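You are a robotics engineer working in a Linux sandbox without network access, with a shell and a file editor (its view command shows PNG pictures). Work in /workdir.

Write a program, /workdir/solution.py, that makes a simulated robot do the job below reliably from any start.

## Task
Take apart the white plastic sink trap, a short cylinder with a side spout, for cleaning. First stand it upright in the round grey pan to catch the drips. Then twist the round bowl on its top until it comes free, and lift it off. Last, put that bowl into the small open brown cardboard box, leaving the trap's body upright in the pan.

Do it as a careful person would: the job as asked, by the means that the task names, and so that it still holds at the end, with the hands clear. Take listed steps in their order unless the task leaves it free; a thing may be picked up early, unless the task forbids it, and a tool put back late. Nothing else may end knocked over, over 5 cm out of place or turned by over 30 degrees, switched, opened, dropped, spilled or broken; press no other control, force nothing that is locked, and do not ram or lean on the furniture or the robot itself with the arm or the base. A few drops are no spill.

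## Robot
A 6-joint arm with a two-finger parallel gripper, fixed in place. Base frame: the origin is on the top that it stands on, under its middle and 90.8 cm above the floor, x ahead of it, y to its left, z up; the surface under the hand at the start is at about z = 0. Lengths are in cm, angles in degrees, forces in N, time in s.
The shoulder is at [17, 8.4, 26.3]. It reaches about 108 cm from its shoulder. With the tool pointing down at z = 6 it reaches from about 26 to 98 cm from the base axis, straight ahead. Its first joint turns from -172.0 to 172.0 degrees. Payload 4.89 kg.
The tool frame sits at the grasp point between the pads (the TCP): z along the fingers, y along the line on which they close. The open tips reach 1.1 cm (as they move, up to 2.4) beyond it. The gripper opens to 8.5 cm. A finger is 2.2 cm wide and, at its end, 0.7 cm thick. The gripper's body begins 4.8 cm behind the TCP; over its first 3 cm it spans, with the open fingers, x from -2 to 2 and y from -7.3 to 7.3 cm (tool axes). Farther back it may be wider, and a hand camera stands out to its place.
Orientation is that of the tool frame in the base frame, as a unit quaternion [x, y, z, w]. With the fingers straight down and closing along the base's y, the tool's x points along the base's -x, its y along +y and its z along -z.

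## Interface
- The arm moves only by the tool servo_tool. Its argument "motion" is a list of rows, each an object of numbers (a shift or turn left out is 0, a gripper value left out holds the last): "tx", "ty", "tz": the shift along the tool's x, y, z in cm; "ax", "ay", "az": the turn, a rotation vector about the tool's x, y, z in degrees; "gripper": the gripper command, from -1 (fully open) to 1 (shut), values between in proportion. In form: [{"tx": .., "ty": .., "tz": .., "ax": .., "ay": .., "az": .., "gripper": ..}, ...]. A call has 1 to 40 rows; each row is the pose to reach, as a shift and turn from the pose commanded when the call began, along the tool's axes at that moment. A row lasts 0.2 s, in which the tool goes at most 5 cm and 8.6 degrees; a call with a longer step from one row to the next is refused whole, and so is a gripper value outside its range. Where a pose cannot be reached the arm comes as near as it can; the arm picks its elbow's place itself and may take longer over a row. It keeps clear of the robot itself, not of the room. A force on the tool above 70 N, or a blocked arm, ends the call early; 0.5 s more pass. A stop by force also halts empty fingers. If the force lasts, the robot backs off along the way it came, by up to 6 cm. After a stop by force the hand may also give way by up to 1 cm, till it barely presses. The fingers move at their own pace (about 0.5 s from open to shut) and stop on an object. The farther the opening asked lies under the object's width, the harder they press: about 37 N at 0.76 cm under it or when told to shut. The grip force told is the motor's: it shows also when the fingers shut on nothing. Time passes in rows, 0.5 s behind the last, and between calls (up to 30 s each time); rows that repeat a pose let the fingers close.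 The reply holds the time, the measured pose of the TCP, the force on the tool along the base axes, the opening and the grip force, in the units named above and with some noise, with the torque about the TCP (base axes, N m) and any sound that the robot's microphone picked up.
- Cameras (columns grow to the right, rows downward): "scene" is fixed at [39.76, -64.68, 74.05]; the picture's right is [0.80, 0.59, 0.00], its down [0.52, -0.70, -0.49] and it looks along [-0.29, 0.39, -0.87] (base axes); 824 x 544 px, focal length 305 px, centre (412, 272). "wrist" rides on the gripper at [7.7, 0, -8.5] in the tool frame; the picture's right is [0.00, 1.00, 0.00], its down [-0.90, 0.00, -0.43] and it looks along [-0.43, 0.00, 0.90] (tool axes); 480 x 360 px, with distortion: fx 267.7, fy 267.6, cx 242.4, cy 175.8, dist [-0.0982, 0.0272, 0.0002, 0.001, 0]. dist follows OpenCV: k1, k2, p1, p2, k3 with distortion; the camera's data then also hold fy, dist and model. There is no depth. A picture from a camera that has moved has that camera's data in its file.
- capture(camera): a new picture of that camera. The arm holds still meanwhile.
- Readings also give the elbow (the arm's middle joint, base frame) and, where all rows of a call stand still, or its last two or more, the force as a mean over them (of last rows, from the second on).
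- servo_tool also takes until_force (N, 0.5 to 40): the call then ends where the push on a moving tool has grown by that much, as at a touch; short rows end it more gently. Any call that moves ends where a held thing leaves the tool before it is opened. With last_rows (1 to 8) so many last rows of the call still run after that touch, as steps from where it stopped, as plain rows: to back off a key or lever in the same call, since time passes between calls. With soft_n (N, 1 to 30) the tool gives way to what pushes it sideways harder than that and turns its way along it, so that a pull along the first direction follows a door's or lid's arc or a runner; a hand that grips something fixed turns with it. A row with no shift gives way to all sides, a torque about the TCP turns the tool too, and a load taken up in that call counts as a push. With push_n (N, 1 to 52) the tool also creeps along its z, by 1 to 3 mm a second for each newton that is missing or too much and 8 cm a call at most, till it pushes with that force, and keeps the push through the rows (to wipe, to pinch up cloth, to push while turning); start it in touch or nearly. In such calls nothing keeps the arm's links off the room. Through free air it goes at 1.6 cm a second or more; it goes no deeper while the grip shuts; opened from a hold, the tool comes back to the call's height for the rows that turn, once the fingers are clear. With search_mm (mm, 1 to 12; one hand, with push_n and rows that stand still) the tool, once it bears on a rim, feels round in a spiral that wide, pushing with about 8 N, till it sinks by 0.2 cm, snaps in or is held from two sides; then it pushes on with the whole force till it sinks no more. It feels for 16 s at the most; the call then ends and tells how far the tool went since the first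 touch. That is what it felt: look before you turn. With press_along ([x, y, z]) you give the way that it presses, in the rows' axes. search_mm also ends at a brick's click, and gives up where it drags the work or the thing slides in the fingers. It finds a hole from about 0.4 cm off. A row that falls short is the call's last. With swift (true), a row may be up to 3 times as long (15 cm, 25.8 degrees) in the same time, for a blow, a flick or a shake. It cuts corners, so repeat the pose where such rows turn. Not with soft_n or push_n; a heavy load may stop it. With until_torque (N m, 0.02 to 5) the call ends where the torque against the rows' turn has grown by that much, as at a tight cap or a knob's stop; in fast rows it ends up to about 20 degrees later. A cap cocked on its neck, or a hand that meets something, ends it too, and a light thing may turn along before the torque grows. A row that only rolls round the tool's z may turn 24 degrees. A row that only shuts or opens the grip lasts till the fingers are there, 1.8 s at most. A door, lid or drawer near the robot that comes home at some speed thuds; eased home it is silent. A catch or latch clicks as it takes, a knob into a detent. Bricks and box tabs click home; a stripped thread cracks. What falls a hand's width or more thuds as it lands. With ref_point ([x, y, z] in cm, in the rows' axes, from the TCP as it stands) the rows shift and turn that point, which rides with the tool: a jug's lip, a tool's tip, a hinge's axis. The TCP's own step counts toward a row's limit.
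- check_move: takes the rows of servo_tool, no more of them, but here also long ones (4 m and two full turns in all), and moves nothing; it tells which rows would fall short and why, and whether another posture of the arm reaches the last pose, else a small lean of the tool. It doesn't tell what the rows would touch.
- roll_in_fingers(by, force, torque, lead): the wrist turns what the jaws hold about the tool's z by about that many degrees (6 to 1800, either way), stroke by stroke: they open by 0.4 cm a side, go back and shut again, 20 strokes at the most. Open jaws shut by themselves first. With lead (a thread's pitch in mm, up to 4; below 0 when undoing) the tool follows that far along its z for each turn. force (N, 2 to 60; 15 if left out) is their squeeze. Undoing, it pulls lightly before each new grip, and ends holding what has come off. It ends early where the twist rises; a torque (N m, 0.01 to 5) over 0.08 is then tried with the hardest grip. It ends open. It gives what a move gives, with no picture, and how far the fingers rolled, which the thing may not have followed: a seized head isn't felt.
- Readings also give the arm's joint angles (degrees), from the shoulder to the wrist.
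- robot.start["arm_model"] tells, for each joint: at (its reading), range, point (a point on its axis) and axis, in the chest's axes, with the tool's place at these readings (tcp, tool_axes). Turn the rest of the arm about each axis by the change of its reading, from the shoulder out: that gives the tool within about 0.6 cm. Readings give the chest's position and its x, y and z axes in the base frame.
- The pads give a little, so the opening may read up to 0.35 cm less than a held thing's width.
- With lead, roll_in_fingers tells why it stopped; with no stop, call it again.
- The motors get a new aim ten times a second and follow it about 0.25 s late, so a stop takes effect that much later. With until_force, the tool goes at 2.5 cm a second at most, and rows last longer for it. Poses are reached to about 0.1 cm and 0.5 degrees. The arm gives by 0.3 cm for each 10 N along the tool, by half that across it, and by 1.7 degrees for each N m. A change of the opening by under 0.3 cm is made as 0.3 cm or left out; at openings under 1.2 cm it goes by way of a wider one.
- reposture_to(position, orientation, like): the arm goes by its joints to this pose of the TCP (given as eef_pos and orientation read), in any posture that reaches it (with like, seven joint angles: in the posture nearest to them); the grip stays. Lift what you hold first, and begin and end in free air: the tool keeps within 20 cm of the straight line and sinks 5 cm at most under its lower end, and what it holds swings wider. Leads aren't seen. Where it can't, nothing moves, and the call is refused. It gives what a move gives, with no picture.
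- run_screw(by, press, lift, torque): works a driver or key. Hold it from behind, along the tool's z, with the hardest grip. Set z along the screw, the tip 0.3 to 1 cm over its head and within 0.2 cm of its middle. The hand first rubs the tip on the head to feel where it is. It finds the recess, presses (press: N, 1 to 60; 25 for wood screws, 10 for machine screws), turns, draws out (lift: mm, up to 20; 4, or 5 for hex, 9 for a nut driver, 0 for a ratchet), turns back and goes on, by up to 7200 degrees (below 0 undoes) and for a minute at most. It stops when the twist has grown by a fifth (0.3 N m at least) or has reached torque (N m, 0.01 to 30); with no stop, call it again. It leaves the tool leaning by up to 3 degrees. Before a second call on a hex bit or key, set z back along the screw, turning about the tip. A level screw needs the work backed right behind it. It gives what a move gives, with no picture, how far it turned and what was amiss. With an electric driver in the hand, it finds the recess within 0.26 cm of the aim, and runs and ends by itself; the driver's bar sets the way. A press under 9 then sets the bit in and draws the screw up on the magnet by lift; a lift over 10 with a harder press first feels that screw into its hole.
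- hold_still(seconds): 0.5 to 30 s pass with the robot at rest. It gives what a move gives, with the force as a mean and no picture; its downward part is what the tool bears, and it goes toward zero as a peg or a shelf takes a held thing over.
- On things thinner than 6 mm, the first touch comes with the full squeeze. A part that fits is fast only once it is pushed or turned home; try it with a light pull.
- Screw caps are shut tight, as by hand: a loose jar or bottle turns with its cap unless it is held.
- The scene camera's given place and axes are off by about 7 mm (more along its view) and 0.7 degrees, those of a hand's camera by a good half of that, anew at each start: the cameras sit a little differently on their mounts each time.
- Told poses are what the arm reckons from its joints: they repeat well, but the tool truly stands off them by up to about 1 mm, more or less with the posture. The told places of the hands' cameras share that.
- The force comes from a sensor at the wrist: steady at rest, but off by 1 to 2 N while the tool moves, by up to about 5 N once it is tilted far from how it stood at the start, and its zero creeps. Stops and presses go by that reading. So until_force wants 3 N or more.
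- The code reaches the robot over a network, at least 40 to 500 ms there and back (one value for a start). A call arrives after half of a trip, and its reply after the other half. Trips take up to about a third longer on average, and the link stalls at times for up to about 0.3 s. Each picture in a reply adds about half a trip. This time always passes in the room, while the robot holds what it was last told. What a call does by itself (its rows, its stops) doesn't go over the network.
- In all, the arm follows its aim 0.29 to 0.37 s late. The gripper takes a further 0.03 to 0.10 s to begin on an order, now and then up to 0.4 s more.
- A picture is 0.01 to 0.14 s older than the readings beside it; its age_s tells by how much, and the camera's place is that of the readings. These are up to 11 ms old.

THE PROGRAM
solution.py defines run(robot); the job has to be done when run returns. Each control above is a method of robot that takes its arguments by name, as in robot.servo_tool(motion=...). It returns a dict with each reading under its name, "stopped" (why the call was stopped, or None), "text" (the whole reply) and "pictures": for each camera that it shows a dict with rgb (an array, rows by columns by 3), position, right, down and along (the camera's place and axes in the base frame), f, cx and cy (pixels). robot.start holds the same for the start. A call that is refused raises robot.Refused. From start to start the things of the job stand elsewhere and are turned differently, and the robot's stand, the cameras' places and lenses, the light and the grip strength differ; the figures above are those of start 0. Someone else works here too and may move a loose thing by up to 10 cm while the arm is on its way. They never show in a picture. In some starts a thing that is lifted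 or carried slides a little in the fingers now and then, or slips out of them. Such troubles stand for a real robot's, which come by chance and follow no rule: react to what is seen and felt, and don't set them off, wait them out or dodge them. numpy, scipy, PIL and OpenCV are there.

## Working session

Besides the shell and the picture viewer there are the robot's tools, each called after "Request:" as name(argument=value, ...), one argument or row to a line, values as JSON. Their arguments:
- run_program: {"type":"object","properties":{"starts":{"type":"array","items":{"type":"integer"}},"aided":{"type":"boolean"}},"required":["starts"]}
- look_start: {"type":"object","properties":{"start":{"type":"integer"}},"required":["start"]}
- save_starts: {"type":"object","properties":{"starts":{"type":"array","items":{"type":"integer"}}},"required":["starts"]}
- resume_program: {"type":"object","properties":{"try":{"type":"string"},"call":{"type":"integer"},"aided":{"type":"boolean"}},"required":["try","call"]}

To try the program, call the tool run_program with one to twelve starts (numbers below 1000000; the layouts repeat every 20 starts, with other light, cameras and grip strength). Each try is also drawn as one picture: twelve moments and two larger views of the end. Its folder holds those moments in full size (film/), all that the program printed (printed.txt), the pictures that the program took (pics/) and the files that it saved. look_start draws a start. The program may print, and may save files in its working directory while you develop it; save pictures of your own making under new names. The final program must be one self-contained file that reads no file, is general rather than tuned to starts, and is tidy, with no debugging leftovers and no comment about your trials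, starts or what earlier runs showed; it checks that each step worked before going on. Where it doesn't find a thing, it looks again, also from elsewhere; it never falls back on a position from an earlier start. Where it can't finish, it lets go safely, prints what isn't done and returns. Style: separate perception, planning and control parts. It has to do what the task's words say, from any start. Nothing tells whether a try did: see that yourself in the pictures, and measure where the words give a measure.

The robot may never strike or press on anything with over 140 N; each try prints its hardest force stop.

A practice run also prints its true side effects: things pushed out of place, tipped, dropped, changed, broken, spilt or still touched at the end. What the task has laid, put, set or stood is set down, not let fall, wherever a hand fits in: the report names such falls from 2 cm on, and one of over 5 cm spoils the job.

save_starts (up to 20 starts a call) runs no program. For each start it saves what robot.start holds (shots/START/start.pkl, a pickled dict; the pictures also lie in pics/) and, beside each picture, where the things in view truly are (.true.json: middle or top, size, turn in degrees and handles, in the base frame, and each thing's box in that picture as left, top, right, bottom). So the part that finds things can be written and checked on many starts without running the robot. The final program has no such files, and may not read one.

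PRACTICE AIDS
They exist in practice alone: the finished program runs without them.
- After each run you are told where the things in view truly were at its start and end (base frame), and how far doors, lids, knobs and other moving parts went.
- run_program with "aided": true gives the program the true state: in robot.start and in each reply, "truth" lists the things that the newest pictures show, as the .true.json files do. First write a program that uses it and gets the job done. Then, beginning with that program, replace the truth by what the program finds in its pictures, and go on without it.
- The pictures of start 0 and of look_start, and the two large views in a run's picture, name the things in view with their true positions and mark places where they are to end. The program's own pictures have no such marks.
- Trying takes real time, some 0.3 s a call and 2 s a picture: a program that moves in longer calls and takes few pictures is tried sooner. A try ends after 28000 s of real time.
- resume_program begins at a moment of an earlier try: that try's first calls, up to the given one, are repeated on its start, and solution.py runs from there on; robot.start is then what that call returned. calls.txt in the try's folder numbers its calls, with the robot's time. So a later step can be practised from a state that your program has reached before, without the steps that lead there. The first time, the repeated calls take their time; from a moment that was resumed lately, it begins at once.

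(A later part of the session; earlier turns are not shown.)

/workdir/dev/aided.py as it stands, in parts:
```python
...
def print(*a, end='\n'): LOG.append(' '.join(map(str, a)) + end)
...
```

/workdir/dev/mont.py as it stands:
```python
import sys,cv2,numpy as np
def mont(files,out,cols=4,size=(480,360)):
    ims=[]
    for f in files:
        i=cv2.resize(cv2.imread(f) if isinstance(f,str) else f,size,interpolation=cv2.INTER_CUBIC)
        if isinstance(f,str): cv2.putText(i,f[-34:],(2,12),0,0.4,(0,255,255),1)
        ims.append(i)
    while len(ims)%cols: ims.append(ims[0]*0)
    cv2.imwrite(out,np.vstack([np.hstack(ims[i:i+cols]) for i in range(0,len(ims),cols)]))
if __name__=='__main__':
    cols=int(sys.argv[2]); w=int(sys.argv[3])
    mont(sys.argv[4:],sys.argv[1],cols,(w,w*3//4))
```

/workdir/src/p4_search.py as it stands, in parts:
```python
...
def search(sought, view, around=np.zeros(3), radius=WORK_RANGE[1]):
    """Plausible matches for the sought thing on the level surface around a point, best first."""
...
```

Request:
run_program(
  starts=[16,7,19,13,18,4],
)

```text
start 16: the program ran to its end; ended at 174 s after 89 calls; force stops 0; side effects: none; picture: runs/013_start16/film.png
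truly, at the start (base frame, cm): bottle trap middle [58.0, -57.9, 3.5], turned -45.0 degrees; drip pan middle [69.3, -41.0, 2.5], turned -45.0 degrees; trap bowl middle [56.6, -56.5, 7.8], turned -45.0 degrees; small open carton middle [47.1, -10.2, 6.6], turned 54.0 degrees; hinge plate middle [49.9, -12.7, 0.9], turned 52.0 degrees; hinge plate middle [44.3, -9.6, 0.9], turned 54.0 degrees
truly, at the end (base frame, cm): bottle trap middle [70.6, -39.7, 3.9], turned -14.0 degrees; drip pan middle [69.4, -40.9, 2.5], turned -44.0 degrees; trap bowl middle [47.3, -11.4, 3.6], turned 178.0 degrees; small open carton middle [47.1, -10.2, 6.6], turned 54.0 degrees; line laser switch middle [83.9, -65.7, 10.8], turned to -0.0 degrees (shut 0.0, open 50.0); line laser middle [84.9, -63.6, 5.0], turned 155.0 degrees; brass nut middle [43.2, -48.8, 0.7], turned -45.0 degrees; hinge plate middle [49.9, -12.7, 0.9], turned 52.0 degrees; snag list middle [33.2, -29.0, 0.0], its own corners [[46.1, -28.8, 0.0], [28.9, -16.8, 0.1], [20.3, -29.1, 0.0], [37.5, -41.1, 0.0]], 100% lying open
truly, parts that move: hinge adjusting screw turns from 0 (shut) to 360 (open) degrees: -0 at the start, -0 to -0 on the way, -0 at the end; line laser switch turns from 0 (shut) to 50 (open) degrees: -0 at the start, -0 to -0 on the way, -0 at the end
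Done: the bowl is in the box, and the body stands upright in the pan.

start 7: the program ran to its end; ended at 181 s after 88 calls; force stops 0; side effects: none; picture: runs/013_start7/film.png
truly, at the start (base frame, cm): bottle trap middle [82.0, 0.0, 3.5], turned 0.0 degrees; drip pan middle [78.0, 20.0, 2.5], turned 0.0 degrees; trap bowl middle [80.0, 0.0, 7.8], turned 0.0 degrees; small open carton middle [70.8, 45.5, 6.6], turned 80.0 degrees
truly, at the end (base frame, cm): bottle trap middle [78.2, 21.5, 3.9], turned 16.0 degrees; drip pan middle [78.0, 20.0, 2.5], turned 0.0 degrees; trap bowl middle [71.6, 44.8, 3.6], turned -173.0 degrees; small open carton middle [70.8, 45.5, 6.6], turned 80.0 degrees; line laser switch middle [105.8, 12.8, 10.8], turned to -0.0 degrees (shut 0.0, open 50.0); line laser middle [105.0, 15.0, 5.0], turned -160.0 degrees; brass nut middle [65.0, -4.0, 0.7], turned 0.0 degrees; snag list middle [44.0, 3.0, 0.0], its own corners [[53.0, 12.2, 0.0], [32.4, 8.6, 0.1], [35.0, -6.2, 0.0], [55.6, -2.6, 0.0]], 100% lying open
truly, parts that move: line laser switch turns from 0 (shut) to 50 (open) degrees: -0 at the start, -0 to -0 on the way, -0 at the end; top narrow island unit drawer slides from 0 (shut) to 475 (open) mm: 0 at the start, 0 to 0 on the way, 0 at the end
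Done: the bowl is in the box, and the body stands upright in the pan.

start 19: the program ran to its end; ended at 216 s after 87 calls; force stops 0; side effects: none; picture: runs/013_start19/film.png
truly, at the start (base frame, cm): bottle trap middle [82.0, 0.0, 3.5], turned 0.0 degrees; drip pan middle [78.0, 20.0, 2.5], turned 0.0 degrees; trap bowl middle [80.0, 0.0, 7.8], turned 0.0 degrees; small open carton middle [64.0, 37.8, 6.6], turned 71.0 degrees; snag list middle [44.0, 3.0, 0.0], its own corners [[53.0, 12.2, 0.0], [32.4, 8.6, 0.1], [35.0, -6.2, 0.0], [55.6, -2.6, 0.0]], 100% lying open; brass nut middle [65.0, -4.0, 0.7], turned 0.0 degrees
truly, at the end (base frame, cm): bottle trap middle [77.9, 21.7, 3.9], turned 20.0 degrees; drip pan middle [78.0, 20.0, 2.5], turned 0.0 degrees; trap bowl middle [64.6, 37.1, 3.6], turned -172.0 degrees; small open carton middle [64.0, 37.8, 6.6], turned 71.0 degrees; hinge plate middle [67.4, 36.3, 0.9], turned 70.0 degrees; line laser middle [105.0, 15.0, 5.0], turned -160.0 degrees; brass nut middle [65.0, -4.0, 0.7], turned 0.0 degrees; snag list middle [44.0, 3.0, 0.0], its own corners [[53.0, 12.2, 0.0], [32.4, 8.6, 0.1], [35.0, -6.2, 0.0], [55.6, -2.6, 0.0]], 100% lying open
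truly, parts that move: line laser switch turns from 0 (shut) to 50 (open) degrees: -0 at the start, -0 to -0 on the way, -0 at the end; top narrow island unit drawer slides from 0 (shut) to 475 (open) mm: 0 at the start, 0 to 0 on the way, 0 at the end
Done: the bowl is in the box, and the body stands upright in the pan.

start 13: the program ran to its end; ended at 176 s after 88 calls; force stops 0; side effects: none; picture: runs/013_start13/film.png
truly, at the start (base frame, cm): bottle trap middle [58.0, -57.9, 3.5], turned -45.0 degrees; drip pan middle [69.3, -41.0, 2.5], turned -45.0 degrees; trap bowl middle [56.6, -56.5, 7.8], turned -45.0 degrees; small open carton middle [64.4, -18.1, 6.6], turned -30.0 degrees; hinge plate middle [64.7, -15.3, 0.9], turned -29.0 degrees; hinge plate middle [62.2, -21.1, 0.9], turned -31.0 degrees; hinge adjusting screw middle [25.5, 2.9, 3.5], turned to -0.0 degrees (shut 0.0, open 360.0); snag list middle [33.2, -29.0, 0.0], its own corners [[46.1, -28.8, 0.0], [28.9, -16.8, 0.1], [20.3, -29.1, 0.0], [37.5, -41.1, 0.0]], 100% lying open; hinged side panel middle [26.9, 1.4, 1.9], turned 132.0 degrees
truly, at the end (base frame, cm): bottle trap middle [70.7, -39.4, 3.9], turned -28.0 degrees; drip pan middle [69.4, -41.0, 2.5], turned -45.0 degrees; trap bowl middle [63.7, -18.5, 3.6], turned 150.0 degrees; small open carton middle [64.5, -18.1, 6.6], turned -30.0 degrees; line laser switch middle [83.9, -65.7, 10.8], turned to -0.0 degrees (shut 0.0, open 50.0); line laser middle [84.9, -63.6, 5.0], turned 155.0 degrees; brass nut middle [43.2, -48.8, 0.7], turned -45.0 degrees; snag list middle [33.2, -29.0, 0.0], its own corners [[46.1, -28.8, 0.0], [28.9, -16.8, 0.1], [20.3, -29.1, 0.0], [37.5, -41.1, 0.0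]], 100% lying open
truly, parts that move: hinge adjusting screw turns from 0 (shut) to 360 (open) degrees: -0 at the start, -0 to -0 on the way, -0 at the end; line laser switch turns from 0 (shut) to 50 (open) degrees: -0 at the start, -0 to -0 on the way, -0 at the end
Done: the bowl is in the box, and the body stands upright in the pan.

start 18: the program ran to its end; ended at 182 s after 87 calls; force stops 0; side effects: none; picture: runs/013_start18/film.png
truly, at the start (base frame, cm): bottle trap middle [58.0, -57.9, 3.5], turned -45.0 degrees; drip pan middle [69.3, -41.0, 2.5], turned -45.0 degrees; trap bowl middle [56.6, -56.5, 7.8], turned -45.0 degrees; small open carton middle [56.1, -18.3, 6.6], turned -67.0 degrees; hinge plate middle [58.0, -16.2, 0.9], turned -67.0 degrees; hinge plate middle [52.5, -19.3, 0.9], turned -68.0 degrees
truly, at the end (base frame, cm): bottle trap middle [70.2, -40.1, 3.9], turned -21.0 degrees; drip pan middle [69.3, -41.1, 2.5], turned -45.0 degrees; small open carton middle [56.1, -18.3, 6.6], turned -67.0 degrees; line laser switch middle [83.9, -65.7, 10.8], turned to -0.0 degrees (shut 0.0, open 50.0); brass nut middle [43.2, -48.8, 0.7], turned -45.0 degrees; line laser middle [84.9, -63.6, 5.0], turned 155.0 degrees; snag list middle [33.2, -29.0, 0.0], its own corners [[46.1, -28.8, 0.0], [28.9, -16.8, 0.1], [20.3, -29.1, 0.0], [37.5, -41.1, 0.0]], 100% lying open
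truly, parts that move: line laser switch turns from 0 (shut) to 50 (open) degrees: -0 at the start, -0 to -0 on the way, -0 at the end
Done: the bowl is in the box, and the body stands upright in the pan.

start 4: the program ran to its end; ended at 195 s after 91 calls; force stops 0; side effects: none; picture: runs/013_start4/film.png
truly, at the start (base frame, cm): bottle trap middle [58.0, -57.9, 3.5], turned -45.0 degrees; drip pan middle [69.3, -41.0, 2.5], turned -45.0 degrees; trap bowl middle [56.6, -56.5, 7.8], turned -45.0 degrees; small open carton middle [52.9, -12.6, 6.6], turned -168.0 degrees; hinge plate middle [52.5, -8.9, 0.9], turned -169.0 degrees; hinge plate middle [54.6, -14.9, 0.9], turned -167.0 degrees
truly, at the end (base frame, cm): bottle trap middle [70.6, -39.4, 3.9], turned -13.0 degrees; drip pan middle [69.5, -40.9, 2.5], turned -43.0 degrees; trap bowl middle [53.3, -11.6, 3.6], turned 162.0 degrees; small open carton middle [52.9, -12.6, 6.6], turned -168.0 degrees; line laser switch middle [83.9, -65.7, 10.8], turned to -0.0 degrees (shut 0.0, open 50.0); brass nut middle [43.2, -48.8, 0.7], turned -45.0 degrees; line laser middle [84.9, -63.6, 5.0], turned 155.0 degrees; snag list middle [33.2, -29.0, 0.0], its own corners [[46.1, -28.8, 0.0], [28.9, -16.8, 0.1], [20.3, -29.1, 0.0], [37.5, -41.1, 0.0]], 100% lying open
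truly, parts that move: hinge adjusting screw turns from 0 (shut) to 360 (open) degrees: -0 at the start, -0 to -0 on the way, -0 at the end; line laser switch turns from 0 (shut) to 50 (open) degrees: -0 at the start, -0 to -0 on the way, -0 at the end
Done: the bowl is in the box, and the body stands upright in the pan.
```

```bash
cd /workdir && cat > dev/summ.py <<'EOF'
import sys,re,glob
for d in sorted(sum([glob.glob(f'/workdir/runs/{a}*') for a in sys.argv[1:]],[]),key=lambda d:(d.split('_')[0],int(d.split('start')[1]))):
    try: L=open(d+'/log.txt').read().split('\n')
    except FileNotFoundError: print(d,'no log'); continue
    ent=[]; fa=[]; tw=[]; lo=[]; ex=[]; g=''
    for l in L:
        if 'RAISED' in l:
            if re.match(r'\d+ (survey|stand_trap|free_bowl|box_bowl|leave_body) ',l): ex.append(re.sub(r' F\[.*','',l.replace('RAISED ',''))[:130])
        elif ' enter ' in l:
            m=re.search(r'-> (\w+)\s+(\w+) (\(.*?\))? ?\[?([\d. ]*)',l); sc=[float(x) for x in m[4].split()]
            ent.append(m[2][:3]+(f'{sum(sc)/len(sc)*100:.0f}' if m[1]=='True' else 'X'))
        elif ' find_again ' in l: fa.append(re.search(r'M0?\.?(\d+)',l)[1])
        elif ' twist ' in l:
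            m=re.search(r'\[([\d.]+) \d+ ([\d.]+)\] -> (-?[\d.]+).* w([\d.]+) g([\d.]+)',l)
            if float(m[1])==0: tw.append(f'|P{float(m[2]):.0f}')
            else: tw.append(f'{float(m[3])*100:.0f}'+('w' if float(m[4])>7.15 else ''))
            g=g or m[5]
        elif ' lower ' in l: lo.append(re.search(r'None A\([^,]*,[^,]*,([\d.]+)',l)[1])
    print(d.split('/')[-1],'g'+g,' '.join(ent),'; last',' '.join(fa),'; tw',' '.join(tw),'; z',' '.join(lo))
    for e in ex: print('     ',e)
EOF
python dev/summ.py 013; ls runs/013_start18/pics | head -8; ls runs/013_start18/pics/*.png | wc -l
cat > dev/ends.py <<'EOF'
import sys,glob,re; sys.path.insert(0,'/workdir/dev')
from mont import mont
fs=[]
for d in sorted(sum([glob.glob(f'/workdir/runs/{a}*') for a in sys.argv[1:]],[]),key=lambda d:(d.split('_')[0],int(d.split('start')[1]))):
    P=sorted(glob.glob(d+'/pics/*wrist.png')); fs+=[P[-4],P[-2]]
mont(fs,'/tmp/m.png',6,(240,180))
EOF
python dev/ends.py 013
```

```text
013_start4 g24.8 box63 pan85 tra93 tra90 pan78 bod88 pan80 ; last 92 87 55 76 92 53 61 ; tw |P37 43 39 40 19 8 |P14 7 8 6 6 |P14 6 2 9 ; z 7.72 4.55
013_start7 g42.6 box56 pan80 tra93 tra88 pan72 bod87 pan76 ; last 84 71 57 81 86 51 50 ; tw |P50 47 34 11 8 |P14 3 6 7 7 |P14 7 10 8 ; z 7.82 4.50
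013_start13 g41.5 box67 pan83 tra95 tra89 pan75 bod86 pan79 ; last 89 82 59 85 86 51 56 ; tw |P50 50 35 13 12 |P14 9 7 9 11 |P14 10 10 13 ; z 7.83 4.56
013_start16 g20.2 box66 pan87 tra94 tra89 pan82 bod89 pan83 ; last 89 87 60 80 79 66 64 ; tw |P30 33 35 42 22 8 9 |P14 7 7 7 |P14 6 8 9 ; z 7.66 4.60
013_start18 g39.6 box66 pan86 tra94 tra91 pan80 bod88 pan83 ; last 92 86 58 79 81 54 59 ; tw |P50 47 30 10 14 |P14 6 6 3 6 |P14 3 11 6 ; z 7.69 4.60
013_start19 g29.7 box60 pan86 tra96 tra91 pan79 bod88 pan81 ; last 91 80 53 80 82 56 57 ; tw |P45 46 38 19 11 |P14 6 8 8 10 |P14 10 11 12 ; z 7.76 4.57
000_scene.json
000_scene.png
000_wrist.json
000_wrist.png
003_wrist.json
003_wrist.png
005_wrist.json
005_wrist.png
26
```

View /tmp/m.png

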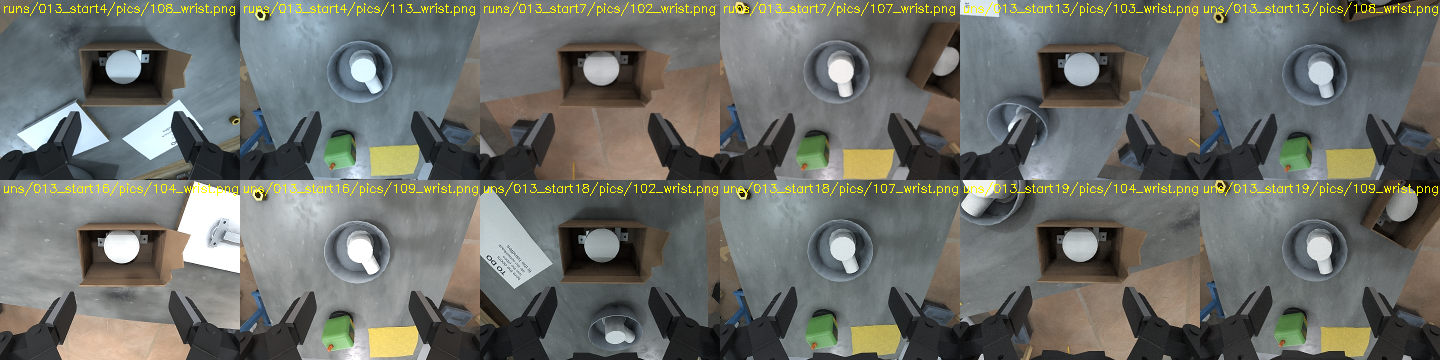

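Request:
run_program(
  starts=[100,101,102,105,106,108,109,110,111,112,114,115],
)

```text
start 100: the program ran to its end; ended at 180 s after 89 calls; force stops 0; side effects: none; picture: runs/014_start100/film.png
truly, at the start (base frame, cm): bottle trap middle [58.0, -57.9, 3.5], turned -45.0 degrees; drip pan middle [69.3, -41.0, 2.5], turned -45.0 degrees; trap bowl middle [56.6, -56.5, 7.8], turned -45.0 degrees; small open carton middle [53.3, -22.6, 6.6], turned -84.0 degrees
truly, at the end (base frame, cm): bottle trap middle [70.5, -39.6, 3.9], turned -14.0 degrees; drip pan middle [69.4, -41.0, 2.5], turned -44.0 degrees; trap bowl middle [52.4, -22.1, 3.6], turned 164.0 degrees; small open carton middle [53.3, -22.6, 6.6], turned -84.0 degrees; brass nut middle [43.2, -48.8, 0.7], turned -45.0 degrees; line laser middle [84.9, -63.6, 5.0], turned 155.0 degrees; snag list middle [33.2, -29.0, 0.0], its own corners [[46.1, -28.8, 0.0], [28.9, -16.8, 0.1], [20.3, -29.1, 0.0], [37.5, -41.1, 0.0]], 100% lying open
truly, parts that move: line laser switch turns from 0 (shut) to 50 (open) degrees: -0 at the start, -0 to -0 on the way, -0 at the end
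Done: the bowl is in the box, and the body stands upright in the pan.

start 101: the program ran to its end; ended at 211 s after 91 calls; force stops 0; side effects: none; picture: runs/014_start101/film.png
truly, at the start (base frame, cm): bottle trap middle [57.9, -57.9, 3.5], turned -45.0 degrees; drip pan middle [69.3, -41.0, 2.5], turned -45.0 degrees; trap bowl middle [56.6, -56.6, 7.8], turned -45.0 degrees; small open carton middle [63.1, -26.5, 6.6], turned 139.0 degrees; snag list middle [33.2, -29.0, 0.0], its own corners [[46.1, -28.9, 0.0], [28.9, -16.8, 0.1], [20.3, -29.1, 0.0], [37.5, -41.2, 0.0]], 100% lying open
truly, at the end (base frame, cm): bottle trap middle [71.0, -40.7, 3.9], turned -81.0 degrees; drip pan middle [69.3, -41.0, 2.5], turned -45.0 degrees; trap bowl middle [64.1, -26.1, 3.6], turned 72.0 degrees; small open carton middle [63.2, -26.4, 6.6], turned 139.0 degrees; hinge plate middle [62.4, -29.2, 0.9], turned 139.0 degrees; hinge plate middle [65.9, -23.9, 0.9], turned 138.0 degrees; line laser switch middle [83.9, -65.8, 10.8], turned to -0.0 degrees (shut 0.0, open 50.0); line laser middle [84.9, -63.6, 5.0], turned 155.0 degrees; brass nut middle [43.1, -48.8, 0.7], turned -45.0 degrees
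truly, parts that move: line laser switch turns from 0 (shut) to 50 (open) degrees: -0 at the start, -0 to -0 on the way, -0 at the end
Done: the bowl is in the box, and the body stands upright in the pan.

start 102: the program ran to its end; ended at 198 s after 88 calls; force stops 0; side effects: none; picture: runs/014_start102/film.png
truly, at the start (base frame, cm): bottle trap middle [58.0, -57.9, 3.5], turned -45.0 degrees; drip pan middle [69.3, -41.0, 2.5], turned -45.0 degrees; trap bowl middle [56.6, -56.5, 7.8], turned -45.0 degrees; small open carton middle [44.3, -14.2, 6.6], turned 78.0 degrees; hinge plate middle [47.9, -15.4, 0.9], turned 77.0 degrees; hinge plate middle [41.5, -14.8, 0.9], turned 78.0 degrees
truly, at the end (base frame, cm): bottle trap middle [70.3, -39.6, 3.9], turned -12.0 degrees; drip pan middle [69.4, -41.0, 2.5], turned -44.0 degrees; trap bowl middle [44.9, -14.8, 3.6], turned 167.0 degrees; small open carton middle [44.3, -14.2, 6.6], turned 78.0 degrees; line laser switch middle [83.9, -65.7, 10.8], turned to -0.0 degrees (shut 0.0, open 50.0); line laser middle [84.9, -63.6, 5.0], turned 155.0 degrees; brass nut middle [43.2, -48.8, 0.7], turned -45.0 degrees; hinge plate middle [47.9, -15.4, 0.9], turned 77.0 degrees; snag list middle [33.2, -29.0, 0.0], its own corners [[46.1, -28.8, 0.0], [28.9, -16.8, 0.1], [20.3, -29.1, 0.0], [37.5, -41.1, 0.0]], 100% lying open
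truly, parts that move: hinge adjusting screw turns from 0 (shut) to 360 (open) degrees: -0 at the start, -0 to -0 on the way, -0 at the end; line laser switch turns from 0 (shut) to 50 (open) degrees: -0 at the start, -0 to -0 on the way, -0 at the end
Done: the bowl is in the box, and the body stands upright in the pan.

start 105: the program ran to its end; ended at 219 s after 92 calls; force stops 0; side effects: none; picture: runs/014_start105/film.png
truly, at the start (base frame, cm): bottle trap middle [58.0, -57.9, 3.5], turned -45.0 degrees; drip pan middle [69.3, -41.0, 2.5], turned -45.0 degrees; trap bowl middle [56.6, -56.5, 7.8], turned -45.0 degrees; small open carton middle [57.1, -0.8, 6.6], turned 146.0 degrees; brass nut middle [43.2, -48.8, 0.7], turned -45.0 degrees
truly, at the end (base frame, cm): bottle trap middle [70.5, -39.4, 3.9], turned -18.0 degrees; drip pan middle [69.6, -40.9, 2.5], turned -43.0 degrees; trap bowl middle [58.1, -0.3, 3.6], turned 140.0 degrees; small open carton middle [57.1, -0.8, 6.6], turned 146.0 degrees; line laser switch middle [83.9, -65.7, 10.8], turned to -0.0 degrees (shut 0.0, open 50.0); line laser middle [84.9, -63.6, 5.0], turned 155.0 degrees; brass nut middle [43.2, -48.8, 0.7], turned -45.0 degrees; snag list middle [33.2, -29.0, 0.0], its own corners [[46.1, -28.8, 0.0], [28.9, -16.8, 0.1], [20.3, -29.1, 0.0], [37.5, -41.1, 0.0]], 100% lying open
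truly, parts that move: line laser switch turns from 0 (shut) to 50 (open) degrees: -0 at the start, -0 to -0 on the way, -0 at the end; hinge adjusting screw turns from 0 (shut) to 360 (open) degrees: -0 at the start, -0 to -0 on the way, -0 at the end
Done: the bowl is in the box, and the body stands upright in the pan.

start 106: the program ran to its end; ended at 200 s after 90 calls; force stops 0; side effects: none; picture: runs/014_start106/film.png
truly, at the start (base frame, cm): bottle trap middle [58.0, -57.9, 3.5], turned -45.0 degrees; drip pan middle [69.3, -41.0, 2.5], turned -45.0 degrees; trap bowl middle [56.6, -56.5, 7.8], turned -45.0 degrees; small open carton middle [55.0, -16.5, 6.6], turned 139.0 degrees
truly, at the end (base frame, cm): bottle trap middle [70.2, -39.9, 3.9], turned -24.0 degrees; drip pan middle [69.3, -41.0, 2.5], turned -45.0 degrees; trap bowl middle [55.9, -16.3, 3.6], turned 135.0 degrees; small open carton middle [55.0, -16.5, 6.6], turned 139.0 degrees; line laser switch middle [83.9, -65.7, 10.8], turned to -0.0 degrees (shut 0.0, open 50.0); line laser middle [84.9, -63.6, 5.0], turned 155.0 degrees; brass nut middle [43.2, -48.8, 0.7], turned -45.0 degrees; snag list middle [33.2, -29.0, 0.0], its own corners [[46.1, -28.8, 0.0], [28.9, -16.8, 0.1], [20.3, -29.1, 0.0], [37.5, -41.1, 0.0]], 100% lying open
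truly, parts that move: hinge adjusting screw turns from 0 (shut) to 360 (open) degrees: -0 at the start, -0 to -0 on the way, -0 at the end; line laser switch turns from 0 (shut) to 50 (open) degrees: -0 at the start, -0 to -0 on the way, -0 at the end
Done: the bowl is in the box, and the body stands upright in the pan.

start 108: the program ran to its end; ended at 190 s after 90 calls; force stops 0; side effects: none; picture: runs/014_start108/film.png
truly, at the start (base frame, cm): bottle trap middle [58.0, -57.9, 3.5], turned -45.0 degrees; drip pan middle [69.3, -41.0, 2.5], turned -45.0 degrees; trap bowl middle [56.6, -56.5, 7.8], turned -45.0 degrees; small open carton middle [62.4, -2.5, 6.6], turned -141.0 degrees; hinge plate middle [65.0, -3.8, 0.9], turned -141.0 degrees; hinge plate middle [60.4, 0.6, 0.9], turned -142.0 degrees
truly, at the end (base frame, cm): bottle trap middle [70.8, -39.5, 3.9], turned -27.0 degrees; drip pan middle [69.4, -41.0, 2.5], turned -45.0 degrees; trap bowl middle [62.4, -1.6, 3.6], turned 142.0 degrees; small open carton middle [62.4, -2.5, 6.6], turned -141.0 degrees; line laser switch middle [83.9, -65.7, 10.8], turned to -0.0 degrees (shut 0.0, open 50.0); brass nut middle [43.2, -48.8, 0.7], turned -45.0 degrees; line laser middle [84.9, -63.6, 5.0], turned 155.0 degrees; snag list middle [33.2, -29.0, 0.0], its own corners [[46.1, -28.8, 0.0], [28.9, -16.8, 0.1], [20.3, -29.1, 0.0], [37.5, -41.1, 0.0]], 100% lying open
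truly, parts that move: hinge adjusting screw turns from 0 (shut) to 360 (open) degrees: -0 at the start, -0 to -0 on the way, -0 at the end; line laser switch turns from 0 (shut) to 50 (open) degrees: -0 at the start, -0 to -0 on the way, -0 at the end; top wide island unit drawer slides from 0 (shut) to 475 (open) mm: 0 at the start, 0 to 0 on the way, 0 at the end; second wide island unit drawer slides from 0 (shut) to 475 (open) mm: 0 at the start, 0 to 0 on the way, 0 at the end
Done: the bowl is in the box, and the body stands upright in the pan.

start 109: the program ran to its end; ended at 228 s after 88 calls; force stops 0; side effects: none; picture: runs/014_start109/film.png
truly, at the start (base frame, cm): bottle trap middle [58.0, -57.9, 3.5], turned -45.0 degrees; drip pan middle [69.3, -41.0, 2.5], turned -45.0 degrees; trap bowl middle [56.6, -56.5, 7.8], turned -45.0 degrees; small open carton middle [54.9, 3.9, 6.6], turned 174.0 degrees
truly, at the end (base frame, cm): bottle trap middle [71.0, -39.5, 3.9], turned -19.0 degrees; drip pan middle [69.7, -40.8, 2.5], turned -42.0 degrees; trap bowl middle [55.5, 4.6, 3.6], turned 156.0 degrees; small open carton middle [54.9, 3.9, 6.6], turned 174.0 degrees; line laser middle [84.9, -63.6, 5.0], turned 155.0 degrees; brass nut middle [43.2, -48.8, 0.7], turned -45.0 degrees; snag list middle [33.2, -29.0, 0.0], its own corners [[46.1, -28.8, 0.0], [28.9, -16.8, 0.1], [20.3, -29.1, 0.0], [37.5, -41.1, 0.0]], 100% lying open
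truly, parts that move: hinge adjusting screw turns from 0 (shut) to 360 (open) degrees: -0 at the start, -0 to -0 on the way, -0 at the end; top wide island unit drawer slides from 0 (shut) to 475 (open) mm: 0 at the start, 0 to 0 on the way, 0 at the end; line laser switch turns from 0 (shut) to 50 (open) degrees: -0 at the start, -0 to -0 on the way, -0 at the end
Done: the bowl is in the box, and the body stands upright in the pan.

start 110: the program ran to its end; ended at 182 s after 89 calls; force stops 0; side effects: none; picture: runs/014_start110/film.png
truly, at the start (base frame, cm): bottle trap middle [58.0, -57.9, 3.5], turned -45.0 degrees; drip pan middle [69.3, -41.0, 2.5], turned -45.0 degrees; trap bowl middle [56.6, -56.5, 7.8], turned -45.0 degrees; small open carton middle [62.9, -5.4, 6.6], turned -5.0 degrees; snag list middle [33.2, -29.0, 0.0], its own corners [[46.1, -28.8, 0.0], [28.9, -16.8, 0.1], [20.3, -29.1, 0.0], [37.5, -41.1, 0.0]], 100% lying open; brass nut middle [43.2, -48.8, 0.7], turned -45.0 degrees
truly, at the end (base frame, cm): bottle trap middle [70.8, -39.1, 3.9], turned -23.0 degrees; drip pan middle [69.5, -40.9, 2.5], turned -44.0 degrees; small open carton middle [62.9, -5.4, 6.6], turned -5.0 degrees; line laser switch middle [83.9, -65.7, 10.8], turned to -0.0 degrees (shut 0.0, open 50.0); line laser middle [84.9, -63.6, 5.0], turned 155.0 degrees; brass nut middle [43.2, -48.8, 0.7], turned -45.0 degrees; snag list middle [33.2, -29.0, 0.0], its own corners [[46.1, -28.8, 0.0], [28.9, -16.8, 0.1], [20.3, -29.1, 0.0], [37.5, -41.1, 0.0]], 100% lying open
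truly, parts that move: hinge adjusting screw turns from 0 (shut) to 360 (open) degrees: -0 at the start, -0 to -0 on the way, -0 at the end; line laser switch turns from 0 (shut) to 50 (open) degrees: -0 at the start, -0 to -0 on the way, -0 at the end
Done: the bowl is in the box, and the body stands upright in the pan.

start 111: the program ran to its end; ended at 183 s after 88 calls; force stops 0; side effects: none; picture: runs/014_start111/film.png
truly, at the start (base frame, cm): bottle trap middle [58.0, -57.9, 3.5], turned -45.0 degrees; drip pan middle [69.3, -41.0, 2.5], turned -45.0 degrees; trap bowl middle [56.6, -56.5, 7.8], turned -45.0 degrees; small open carton middle [67.2, -15.8, 6.6], turned -3.0 degrees; hinge plate middle [66.5, -19.5, 0.9], turned -4.0 degrees; hinge plate middle [66.1, -13.2, 0.9], turned -3.0 degrees
truly, at the end (base frame, cm): bottle trap middle [70.5, -39.6, 3.9], turned -29.0 degrees; drip pan middle [69.3, -41.0, 2.5], turned -45.0 degrees; trap bowl middle [66.6, -16.7, 3.6], turned 145.0 degrees; small open carton middle [67.2, -15.8, 6.6], turned -3.0 degrees; hinge plate middle [66.5, -19.5, 0.9], turned -4.0 degrees; line laser switch middle [83.9, -65.7, 10.8], turned to -0.0 degrees (shut 0.0, open 50.0); line laser middle [84.9, -63.6, 5.0], turned 155.0 degrees; brass nut middle [43.2, -48.8, 0.7], turned -45.0 degrees; snag list middle [33.2, -29.0, 0.0], its own corners [[46.1, -28.8, 0.0], [28.9, -16.8, 0.1], [20.3, -29.1, 0.0], [37.5, -41.1, 0.0]], 100% lying open
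truly, parts that move: line laser switch turns from 0 (shut) to 50 (open) degrees: -0 at the start, -0 to -0 on the way, -0 at the end
Done: the bowl is in the box, and the body stands upright in the pan.

start 112: the program ran to its end; ended at 231 s after 91 calls; force stops 0; side effects: none; picture: runs/014_start112/film.png
truly, at the start (base frame, cm): bottle trap middle [58.0, -57.9, 3.5], turned -45.0 degrees; drip pan middle [69.3, -41.0, 2.5], turned -45.0 degrees; trap bowl middle [56.6, -56.5, 7.8], turned -45.0 degrees; small open carton middle [47.9, -15.4, 6.6], turned 139.0 degrees; hinge plate middle [50.6, -12.9, 0.9], turned 138.0 degrees; hinge plate middle [47.1, -18.1, 0.9], turned 139.0 degrees; hinged side panel middle [26.9, 1.4, 1.9], turned 132.0 degrees; snag list middle [33.2, -29.0, 0.0], its own corners [[46.1, -28.8, 0.0], [28.9, -16.8, 0.1], [20.3, -29.1, 0.0], [37.5, -41.1, 0.0]], 100% lying open
truly, at the end (base frame, cm): bottle trap middle [70.7, -39.4, 3.9], turned -18.0 degrees; drip pan middle [69.4, -40.9, 2.5], turned -44.0 degrees; trap bowl middle [48.7, -15.2, 3.6], turned 148.0 degrees; small open carton middle [47.9, -15.4, 6.6], turned 139.0 degrees; line laser switch middle [83.9, -65.7, 10.8], turned to -0.0 degrees (shut 0.0, open 50.0); line laser middle [84.9, -63.6, 5.0], turned 155.0 degrees; brass nut middle [43.2, -48.8, 0.7], turned -45.0 degrees; snag list middle [33.2, -29.0, 0.0], its own corners [[46.1, -28.8, 0.0], [28.9, -16.8, 0.1], [20.3, -29.1, 0.0], [37.5, -41.1, 0.0]], 100% lying open
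truly, parts that move: hinge adjusting screw turns from 0 (shut) to 360 (open) degrees: -0 at the start, -0 to -0 on the way, -0 at the end; line laser switch turns from 0 (shut) to 50 (open) degrees: -0 at the start, -0 to -0 on the way, -0 at the end
Done: the bowl is in the box, and the body stands upright in the pan.

start 114: the program ran to its end; ended at 196 s after 100 calls; force stops 0; side effects: none; picture: runs/014_start114/film.png
truly, at the start (base frame, cm): bottle trap middle [58.0, -57.9, 3.5], turned -45.0 degrees; drip pan middle [69.3, -41.0, 2.5], turned -45.0 degrees; trap bowl middle [56.6, -56.5, 7.8], turned -45.0 degrees; small open carton middle [63.2, -9.4, 6.6], turned 19.0 degrees; hinge plate middle [61.2, -7.3, 0.9], turned 19.0 degrees; hinged side panel middle [26.9, 1.4, 1.9], turned 132.0 degrees; hinge plate middle [64.0, -13.0, 0.9], turned 18.0 degrees
truly, at the end (base frame, cm): bottle trap middle [70.3, -39.6, 3.9], turned -10.0 degrees; drip pan middle [69.4, -41.0, 2.5], turned -44.0 degrees; trap bowl middle [63.0, -10.3, 3.6], turned 155.0 degrees; small open carton middle [63.2, -9.4, 6.6], turned 19.0 degrees; line laser switch middle [83.9, -65.7, 10.8], turned to -0.0 degrees (shut 0.0, open 50.0); line laser middle [84.9, -63.6, 5.0], turned 155.0 degrees; brass nut middle [43.2, -48.8, 0.7], turned -45.0 degrees; snag list middle [33.2, -29.0, 0.0], its own corners [[46.1, -28.8, 0.0], [28.9, -16.8, 0.1], [20.3, -29.1, 0.0], [37.5, -41.1, 0.0]], 100% lying open
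truly, parts that move: line laser switch turns from 0 (shut) to 50 (open) degrees: -0 at the start, -0 to -0 on the way, -0 at the end
Mishap: the load slipped out of the fingers.
Done: the bowl is in the box, and the body stands upright in the pan.

start 115: the program ran to its end; ended at 183 s after 89 calls; force stops 0; side effects: none; picture: runs/014_start115/film.png
truly, at the start (base frame, cm): bottle trap middle [58.0, -57.9, 3.5], turned -45.0 degrees; drip pan middle [69.3, -41.0, 2.5], turned -45.0 degrees; trap bowl middle [56.6, -56.5, 7.8], turned -45.0 degrees; small open carton middle [61.4, 0.1, 6.6], turned -50.0 degrees; snag list middle [33.2, -29.0, 0.0], its own corners [[46.1, -28.8, 0.0], [28.9, -16.8, 0.1], [20.3, -29.1, 0.0], [37.5, -41.1, 0.0]], 100% lying open
truly, at the end (base frame, cm): bottle trap middle [70.7, -39.2, 3.9], turned -17.0 degrees; drip pan middle [69.6, -40.8, 2.5], turned -43.0 degrees; trap bowl middle [60.5, -0.1, 3.6], turned 146.0 degrees; small open carton middle [61.4, 0.1, 6.6], turned -50.0 degrees; line laser switch middle [83.9, -65.7, 10.8], turned to -0.0 degrees (shut 0.0, open 50.0); brass nut middle [43.2, -48.8, 0.7], turned -45.0 degrees; line laser middle [84.9, -63.6, 5.0], turned 155.0 degrees; snag list middle [33.2, -29.0, 0.0], its own corners [[46.1, -28.8, 0.0], [28.9, -16.8, 0.1], [20.3, -29.1, 0.0], [37.5, -41.1, 0.0]], 100% lying open
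truly, parts that move: line laser switch turns from 0 (shut) to 50 (open) degrees: -0 at the start, -0 to -0 on the way, -0 at the end
Done: the bowl is in the box, and the body stands upright in the pan.
```

```bash
cd /workdir && python dev/summ.py 014 && python dev/ends.py 014
```

```text
014_start100 g19.7 box54 pan84 tra93 tra89 pan76 bod89 pan80 ; last 89 83 58 82 84 49 60 ; tw |P30 32 28 36 22 9 8 |P14 7 7 8 |P14 5 9 7 ; z 7.90 4.52
014_start101 g43.6 box65 pan81 tra94 tra88 pan72 bod87 pan73 ; last 89 74 53 82 88 52 58 ; tw |P50 48 28 11 11 |P14 7 6 8 9 |P14 6 11 9 ; z 7.78 4.53
014_start102 g25.7 box66 pan87 tra94 tra90 pan81 bod91 pan85 ; last 90 88 56 81 84 54 59 ; tw |P38 41 41 45 26 8 9 |P14 6 7 6 |P14 6 9 7 ; z 7.77 4.52
014_start105 g43.9 box63 pan84 tra95 tra90 pan76 bod87 pan79 ; last 89 83 55 77 91 55 56 ; tw |P50 45 32 16 14 |P14 6 9 8 10 |P14 6 7 9 ; z 7.77 4.56
014_start106 g30.6 box66 pan86 tra95 tra91 pan79 bod88 pan82 ; last 88 87 58 82 90 57 64 ; tw |P46 48 37 16 8 |P14 7 5 6 6 |P14 7 6 6 ; z 7.80 5.58
014_start108 g37.6 box66 pan86 tra94 tra91 pan80 bod88 pan82 ; last 89 85 67 83 91 56 65 ; tw |P50 49 32 14 14 |P14 8 11 8 7 |P14 7 11 11 ; z 7.79 5.74
014_start109 g44.6 box62 pan84 tra94 tra90 pan76 bod88 pan78 ; last 91 84 54 78 91 54 59 ; tw |P50 49 34 12 3 |P14 7 8 7 7 |P14 8 2 10 ; z 7.73 4.54
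014_start110 g41.4 box64 pan85 tra93 tra90 pan74 bod88 pan78 ; last 90 81 53 80 81 52 55 ; tw |P50 46 28 10 10 |P14 4 6 8 5 |P14 6 7 9 ; z 7.66 4.53
014_start111 g35.9 box68 pan87 tra95 tra90 pan80 bod90 pan84 ; last 92 88 59 84 81 56 59 ; tw |P50 46 28 10 7 |P14 4 6 4 5 |P14 6 9 7 ; z 7.70 4.56
014_start112 g24.3 box65 pan85 tra94 tra90 pan77 bod88 pan80 ; last 88 84 62 79 90 55 57 ; tw |P37 41 46 40 22 9 10 |P14 7 7 6 |P14 8 8 9 ; z 7.84 4.57
014_start114 g40.5 box54 pan82 tra92 tra94 tra90 pan75 bod88 pan78 ; last 90 90 84 51 80 87 52 51 ; tw |P50 45 31 10 7 |P14 6 5 7 6 |P14 6 10 1 ; z 7.70 4.59
      57 stand_trap Mishap('the load slipped out of the fingers') A(56.66,-56.62,14.28 h-45 l0)
014_start115 g44.3 box65 pan87 tra94 tra91 pan80 bod89 pan82 ; last 89 86 52 76 88 55 60 ; tw |P50 46 28 13 12 |P14 3 6 2 5 |P14 5 6 7 ; z 7.74 4.54
```

View /tmp/m.png

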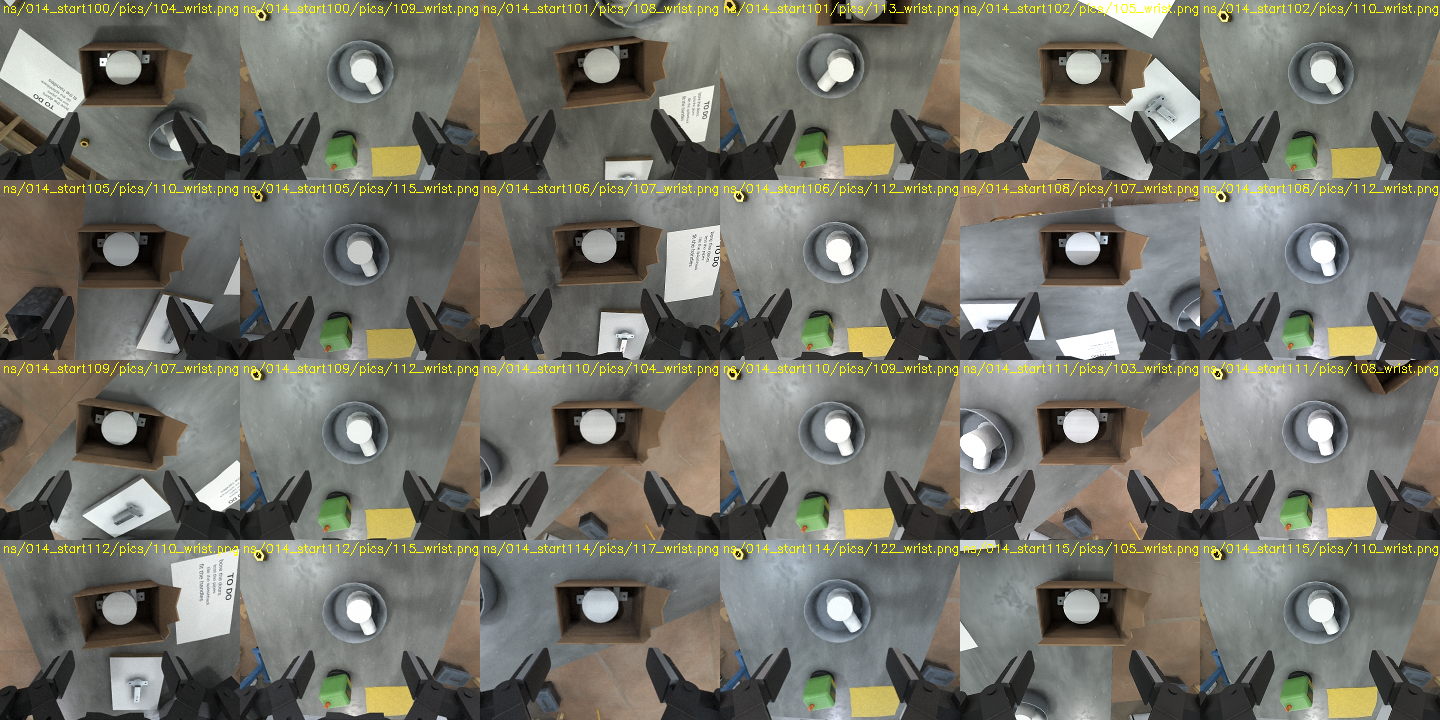

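```bash
cd /workdir && cp solution.py /workdir/dev/good_v1_traced.py && cat src/p*.py > dev/good_v1.py && sed -n '/ survey /,/ stand_trap  /p' runs/014_start114/log.txt | cut -c1-200 | head -24; ls runs/014_start114; sed -n 1,3p runs/014_start114/printed.txt
```

```text
44 survey  -> None A(58.05,-55.39,24.66 h-139 l0) F[-0.4, -0.6, -1.7] Tz0.02 w8.51 g0.1 
   pic 10 A(56.63,-56.58,16.23 h-45 l-0)
49 find_again [(56.65,-56.56,-0.07 y-45 t0)] -> M0.90@(56.70,-56.59,-0.07 y-45 t0)  
55 grip [A(56.68,-56.61,7.28 h-45 l0) (56.70,-56.59,-0.07 y-45 t0) 6.82] -> None A(56.67,-56.66,7.39 h-45 l0) F[-0.3, -1.5, 2.7] Tz0.0 w6.8 g40.6 
57 stand_trap RAISED Mishap('the load slipped out of the fingers') A(56.66,-56.62,14.28 h-45 l0) F[-0.9, -0.1, -1.0] Tz-0.01 w0.96 g3.6 stopped in row 7: the held thing left the tool; the commanded po
   pic 11 A(54.97,-57.24,24.66 h21 l0)
62 search [trap [56.6, -56.6, 0.0] 14.00] -> [M0.95@(55.43,-55.93,0.00 y-30 t0) M0.75@(55.43,-55.92,0.00 y53 t0) M0.64@(55.43,-55.92,0.00 y109 t0)]  
   pic 12 A(54.45,-54.37,29.69 h-59 l0)
66 search [trap [55.4, -55.9, 0.0] 14.00] -> [M0.97@(55.42,-55.87,0.00 y-30 t0) M0.72@(55.41,-55.86,0.00 y-94 t0) M0.67@(55.41,-55.87,0.00 y16 t0)]  
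   pic 13 A(56.80,-54.61,24.73 h-139 l0)
70 search [trap [55.4, -55.9, 0.0] 14.00] -> [M0.92@(55.49,-55.89,0.00 y-30 t0) M0.64@(55.47,-55.89,-0.00 y-156 t0) M0.59@(55.48,-55.90,0.00 y-93 t0)]  
70 enter  -> True  trap (55.46,-55.90,-0.08 y-30 t0) [0.95 0.96 0.91] mount [ 0.27  0.36  0.79 -0.13 -0.08  0.12]
   pic 14 A(55.49,-55.93,16.30 h-30 l0)
75 find_again [(55.46,-55.90,-0.08 y-30 t0)] -> M0.90@(55.43,-55.91,-0.08 y-30 t0)  
81 grip [A(55.43,-55.93,7.27 h-30 l0) (55.43,-55.91,-0.08 y-30 t0) 6.82] -> None A(55.48,-56.02,7.29 h-30 l0) F[-0.2, -0.7, -1.1] Tz0.01 w6.8 g40.2 
   pic 15 A(68.15,-39.40,14.76 h-31 l0)
85 find_again [(69.35,-41.04,0.00 y0 t0)] -> M0.84@(69.40,-41.02,0.00 y0 t0)  
89 lower [A(68.25,-39.44,7.77 h-31 l0)] -> None A(68.24,-39.48,7.70 h-31 l0) F[-0.5, 0.1, -1.7] Tz0.02 w6.8 g40.7 
   pic 16 A(66.81,-40.59,24.71 h37 l0)
94 search [trap [68.3, -39.4, 0.0] 14.00] -> [M0.88@(68.29,-39.34,0.00 y-32 t0) M0.70@(68.25,-39.33,0.00 y29 t0) M0.66@(68.28,-39.34,0.00 y84 t0)]  
   pic 17 A(66.98,-38.13,29.75 h-43 l0)
98 search [trap [68.3, -39.3, 0.0] 14.00] -> [M0.89@(68.27,-39.53,0.00 y-31 t0) M0.64@(68.25,-39.54,0.00 y28 t0) M0.63@(68.27,-39.50,0.00 y-104 t0)]  
   pic 18 A(69.24,-37.97,24.62 h-123 l0)
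102 search [trap [68.3, -39.5, 0.0] 14.00] -> [M0.81@(68.07,-39.56,0.00 y-30 t0) M0.59@(68.03,-39.54,0.00 y-117 t0) M0.57@(68.04,-39.55,0.00 y-164 t0)]  
calls.txt
film
film.png
log.txt
pics
printed.txt
solution.py
Mishap: the load slipped out of the fingers.
Done: the bowl is in the box, and the body stands upright in the pan.
```

```bash
cd /workdir && ls && ls src dev && wc -l src/*.py solution.py && cat dev/build.sh
```

```text
__pycache__
dev
pics
runs
shots
solution.py
src
start0
dev:
aided.py
base.py
build.sh
calib.py
cam.py
data.py
ends.py
env.py
good_v1.py
good_v1_traced.py
lib.py
mont.py
shapes0.py
summ.py
t1.py
t2.py
t3.py
t4.py
t5.py
t6.py
trace.py

src:
p1_geometry.py
p2_things.py
p3_perception.py
p4_search.py
p5_planning.py
p6_control.py
p7_job.py
   151 src/p1_geometry.py
    44 src/p2_things.py
   176 src/p3_perception.py
   172 src/p4_search.py
   164 src/p5_planning.py
   233 src/p6_control.py
   190 src/p7_job.py
  1177 solution.py
  2307 total
#!/bin/bash
# build.sh [extra files appended]
cd /workdir && cat src/p*.py "$@" > solution.py && python -m py_compile solution.py && wc -l solution.py
```

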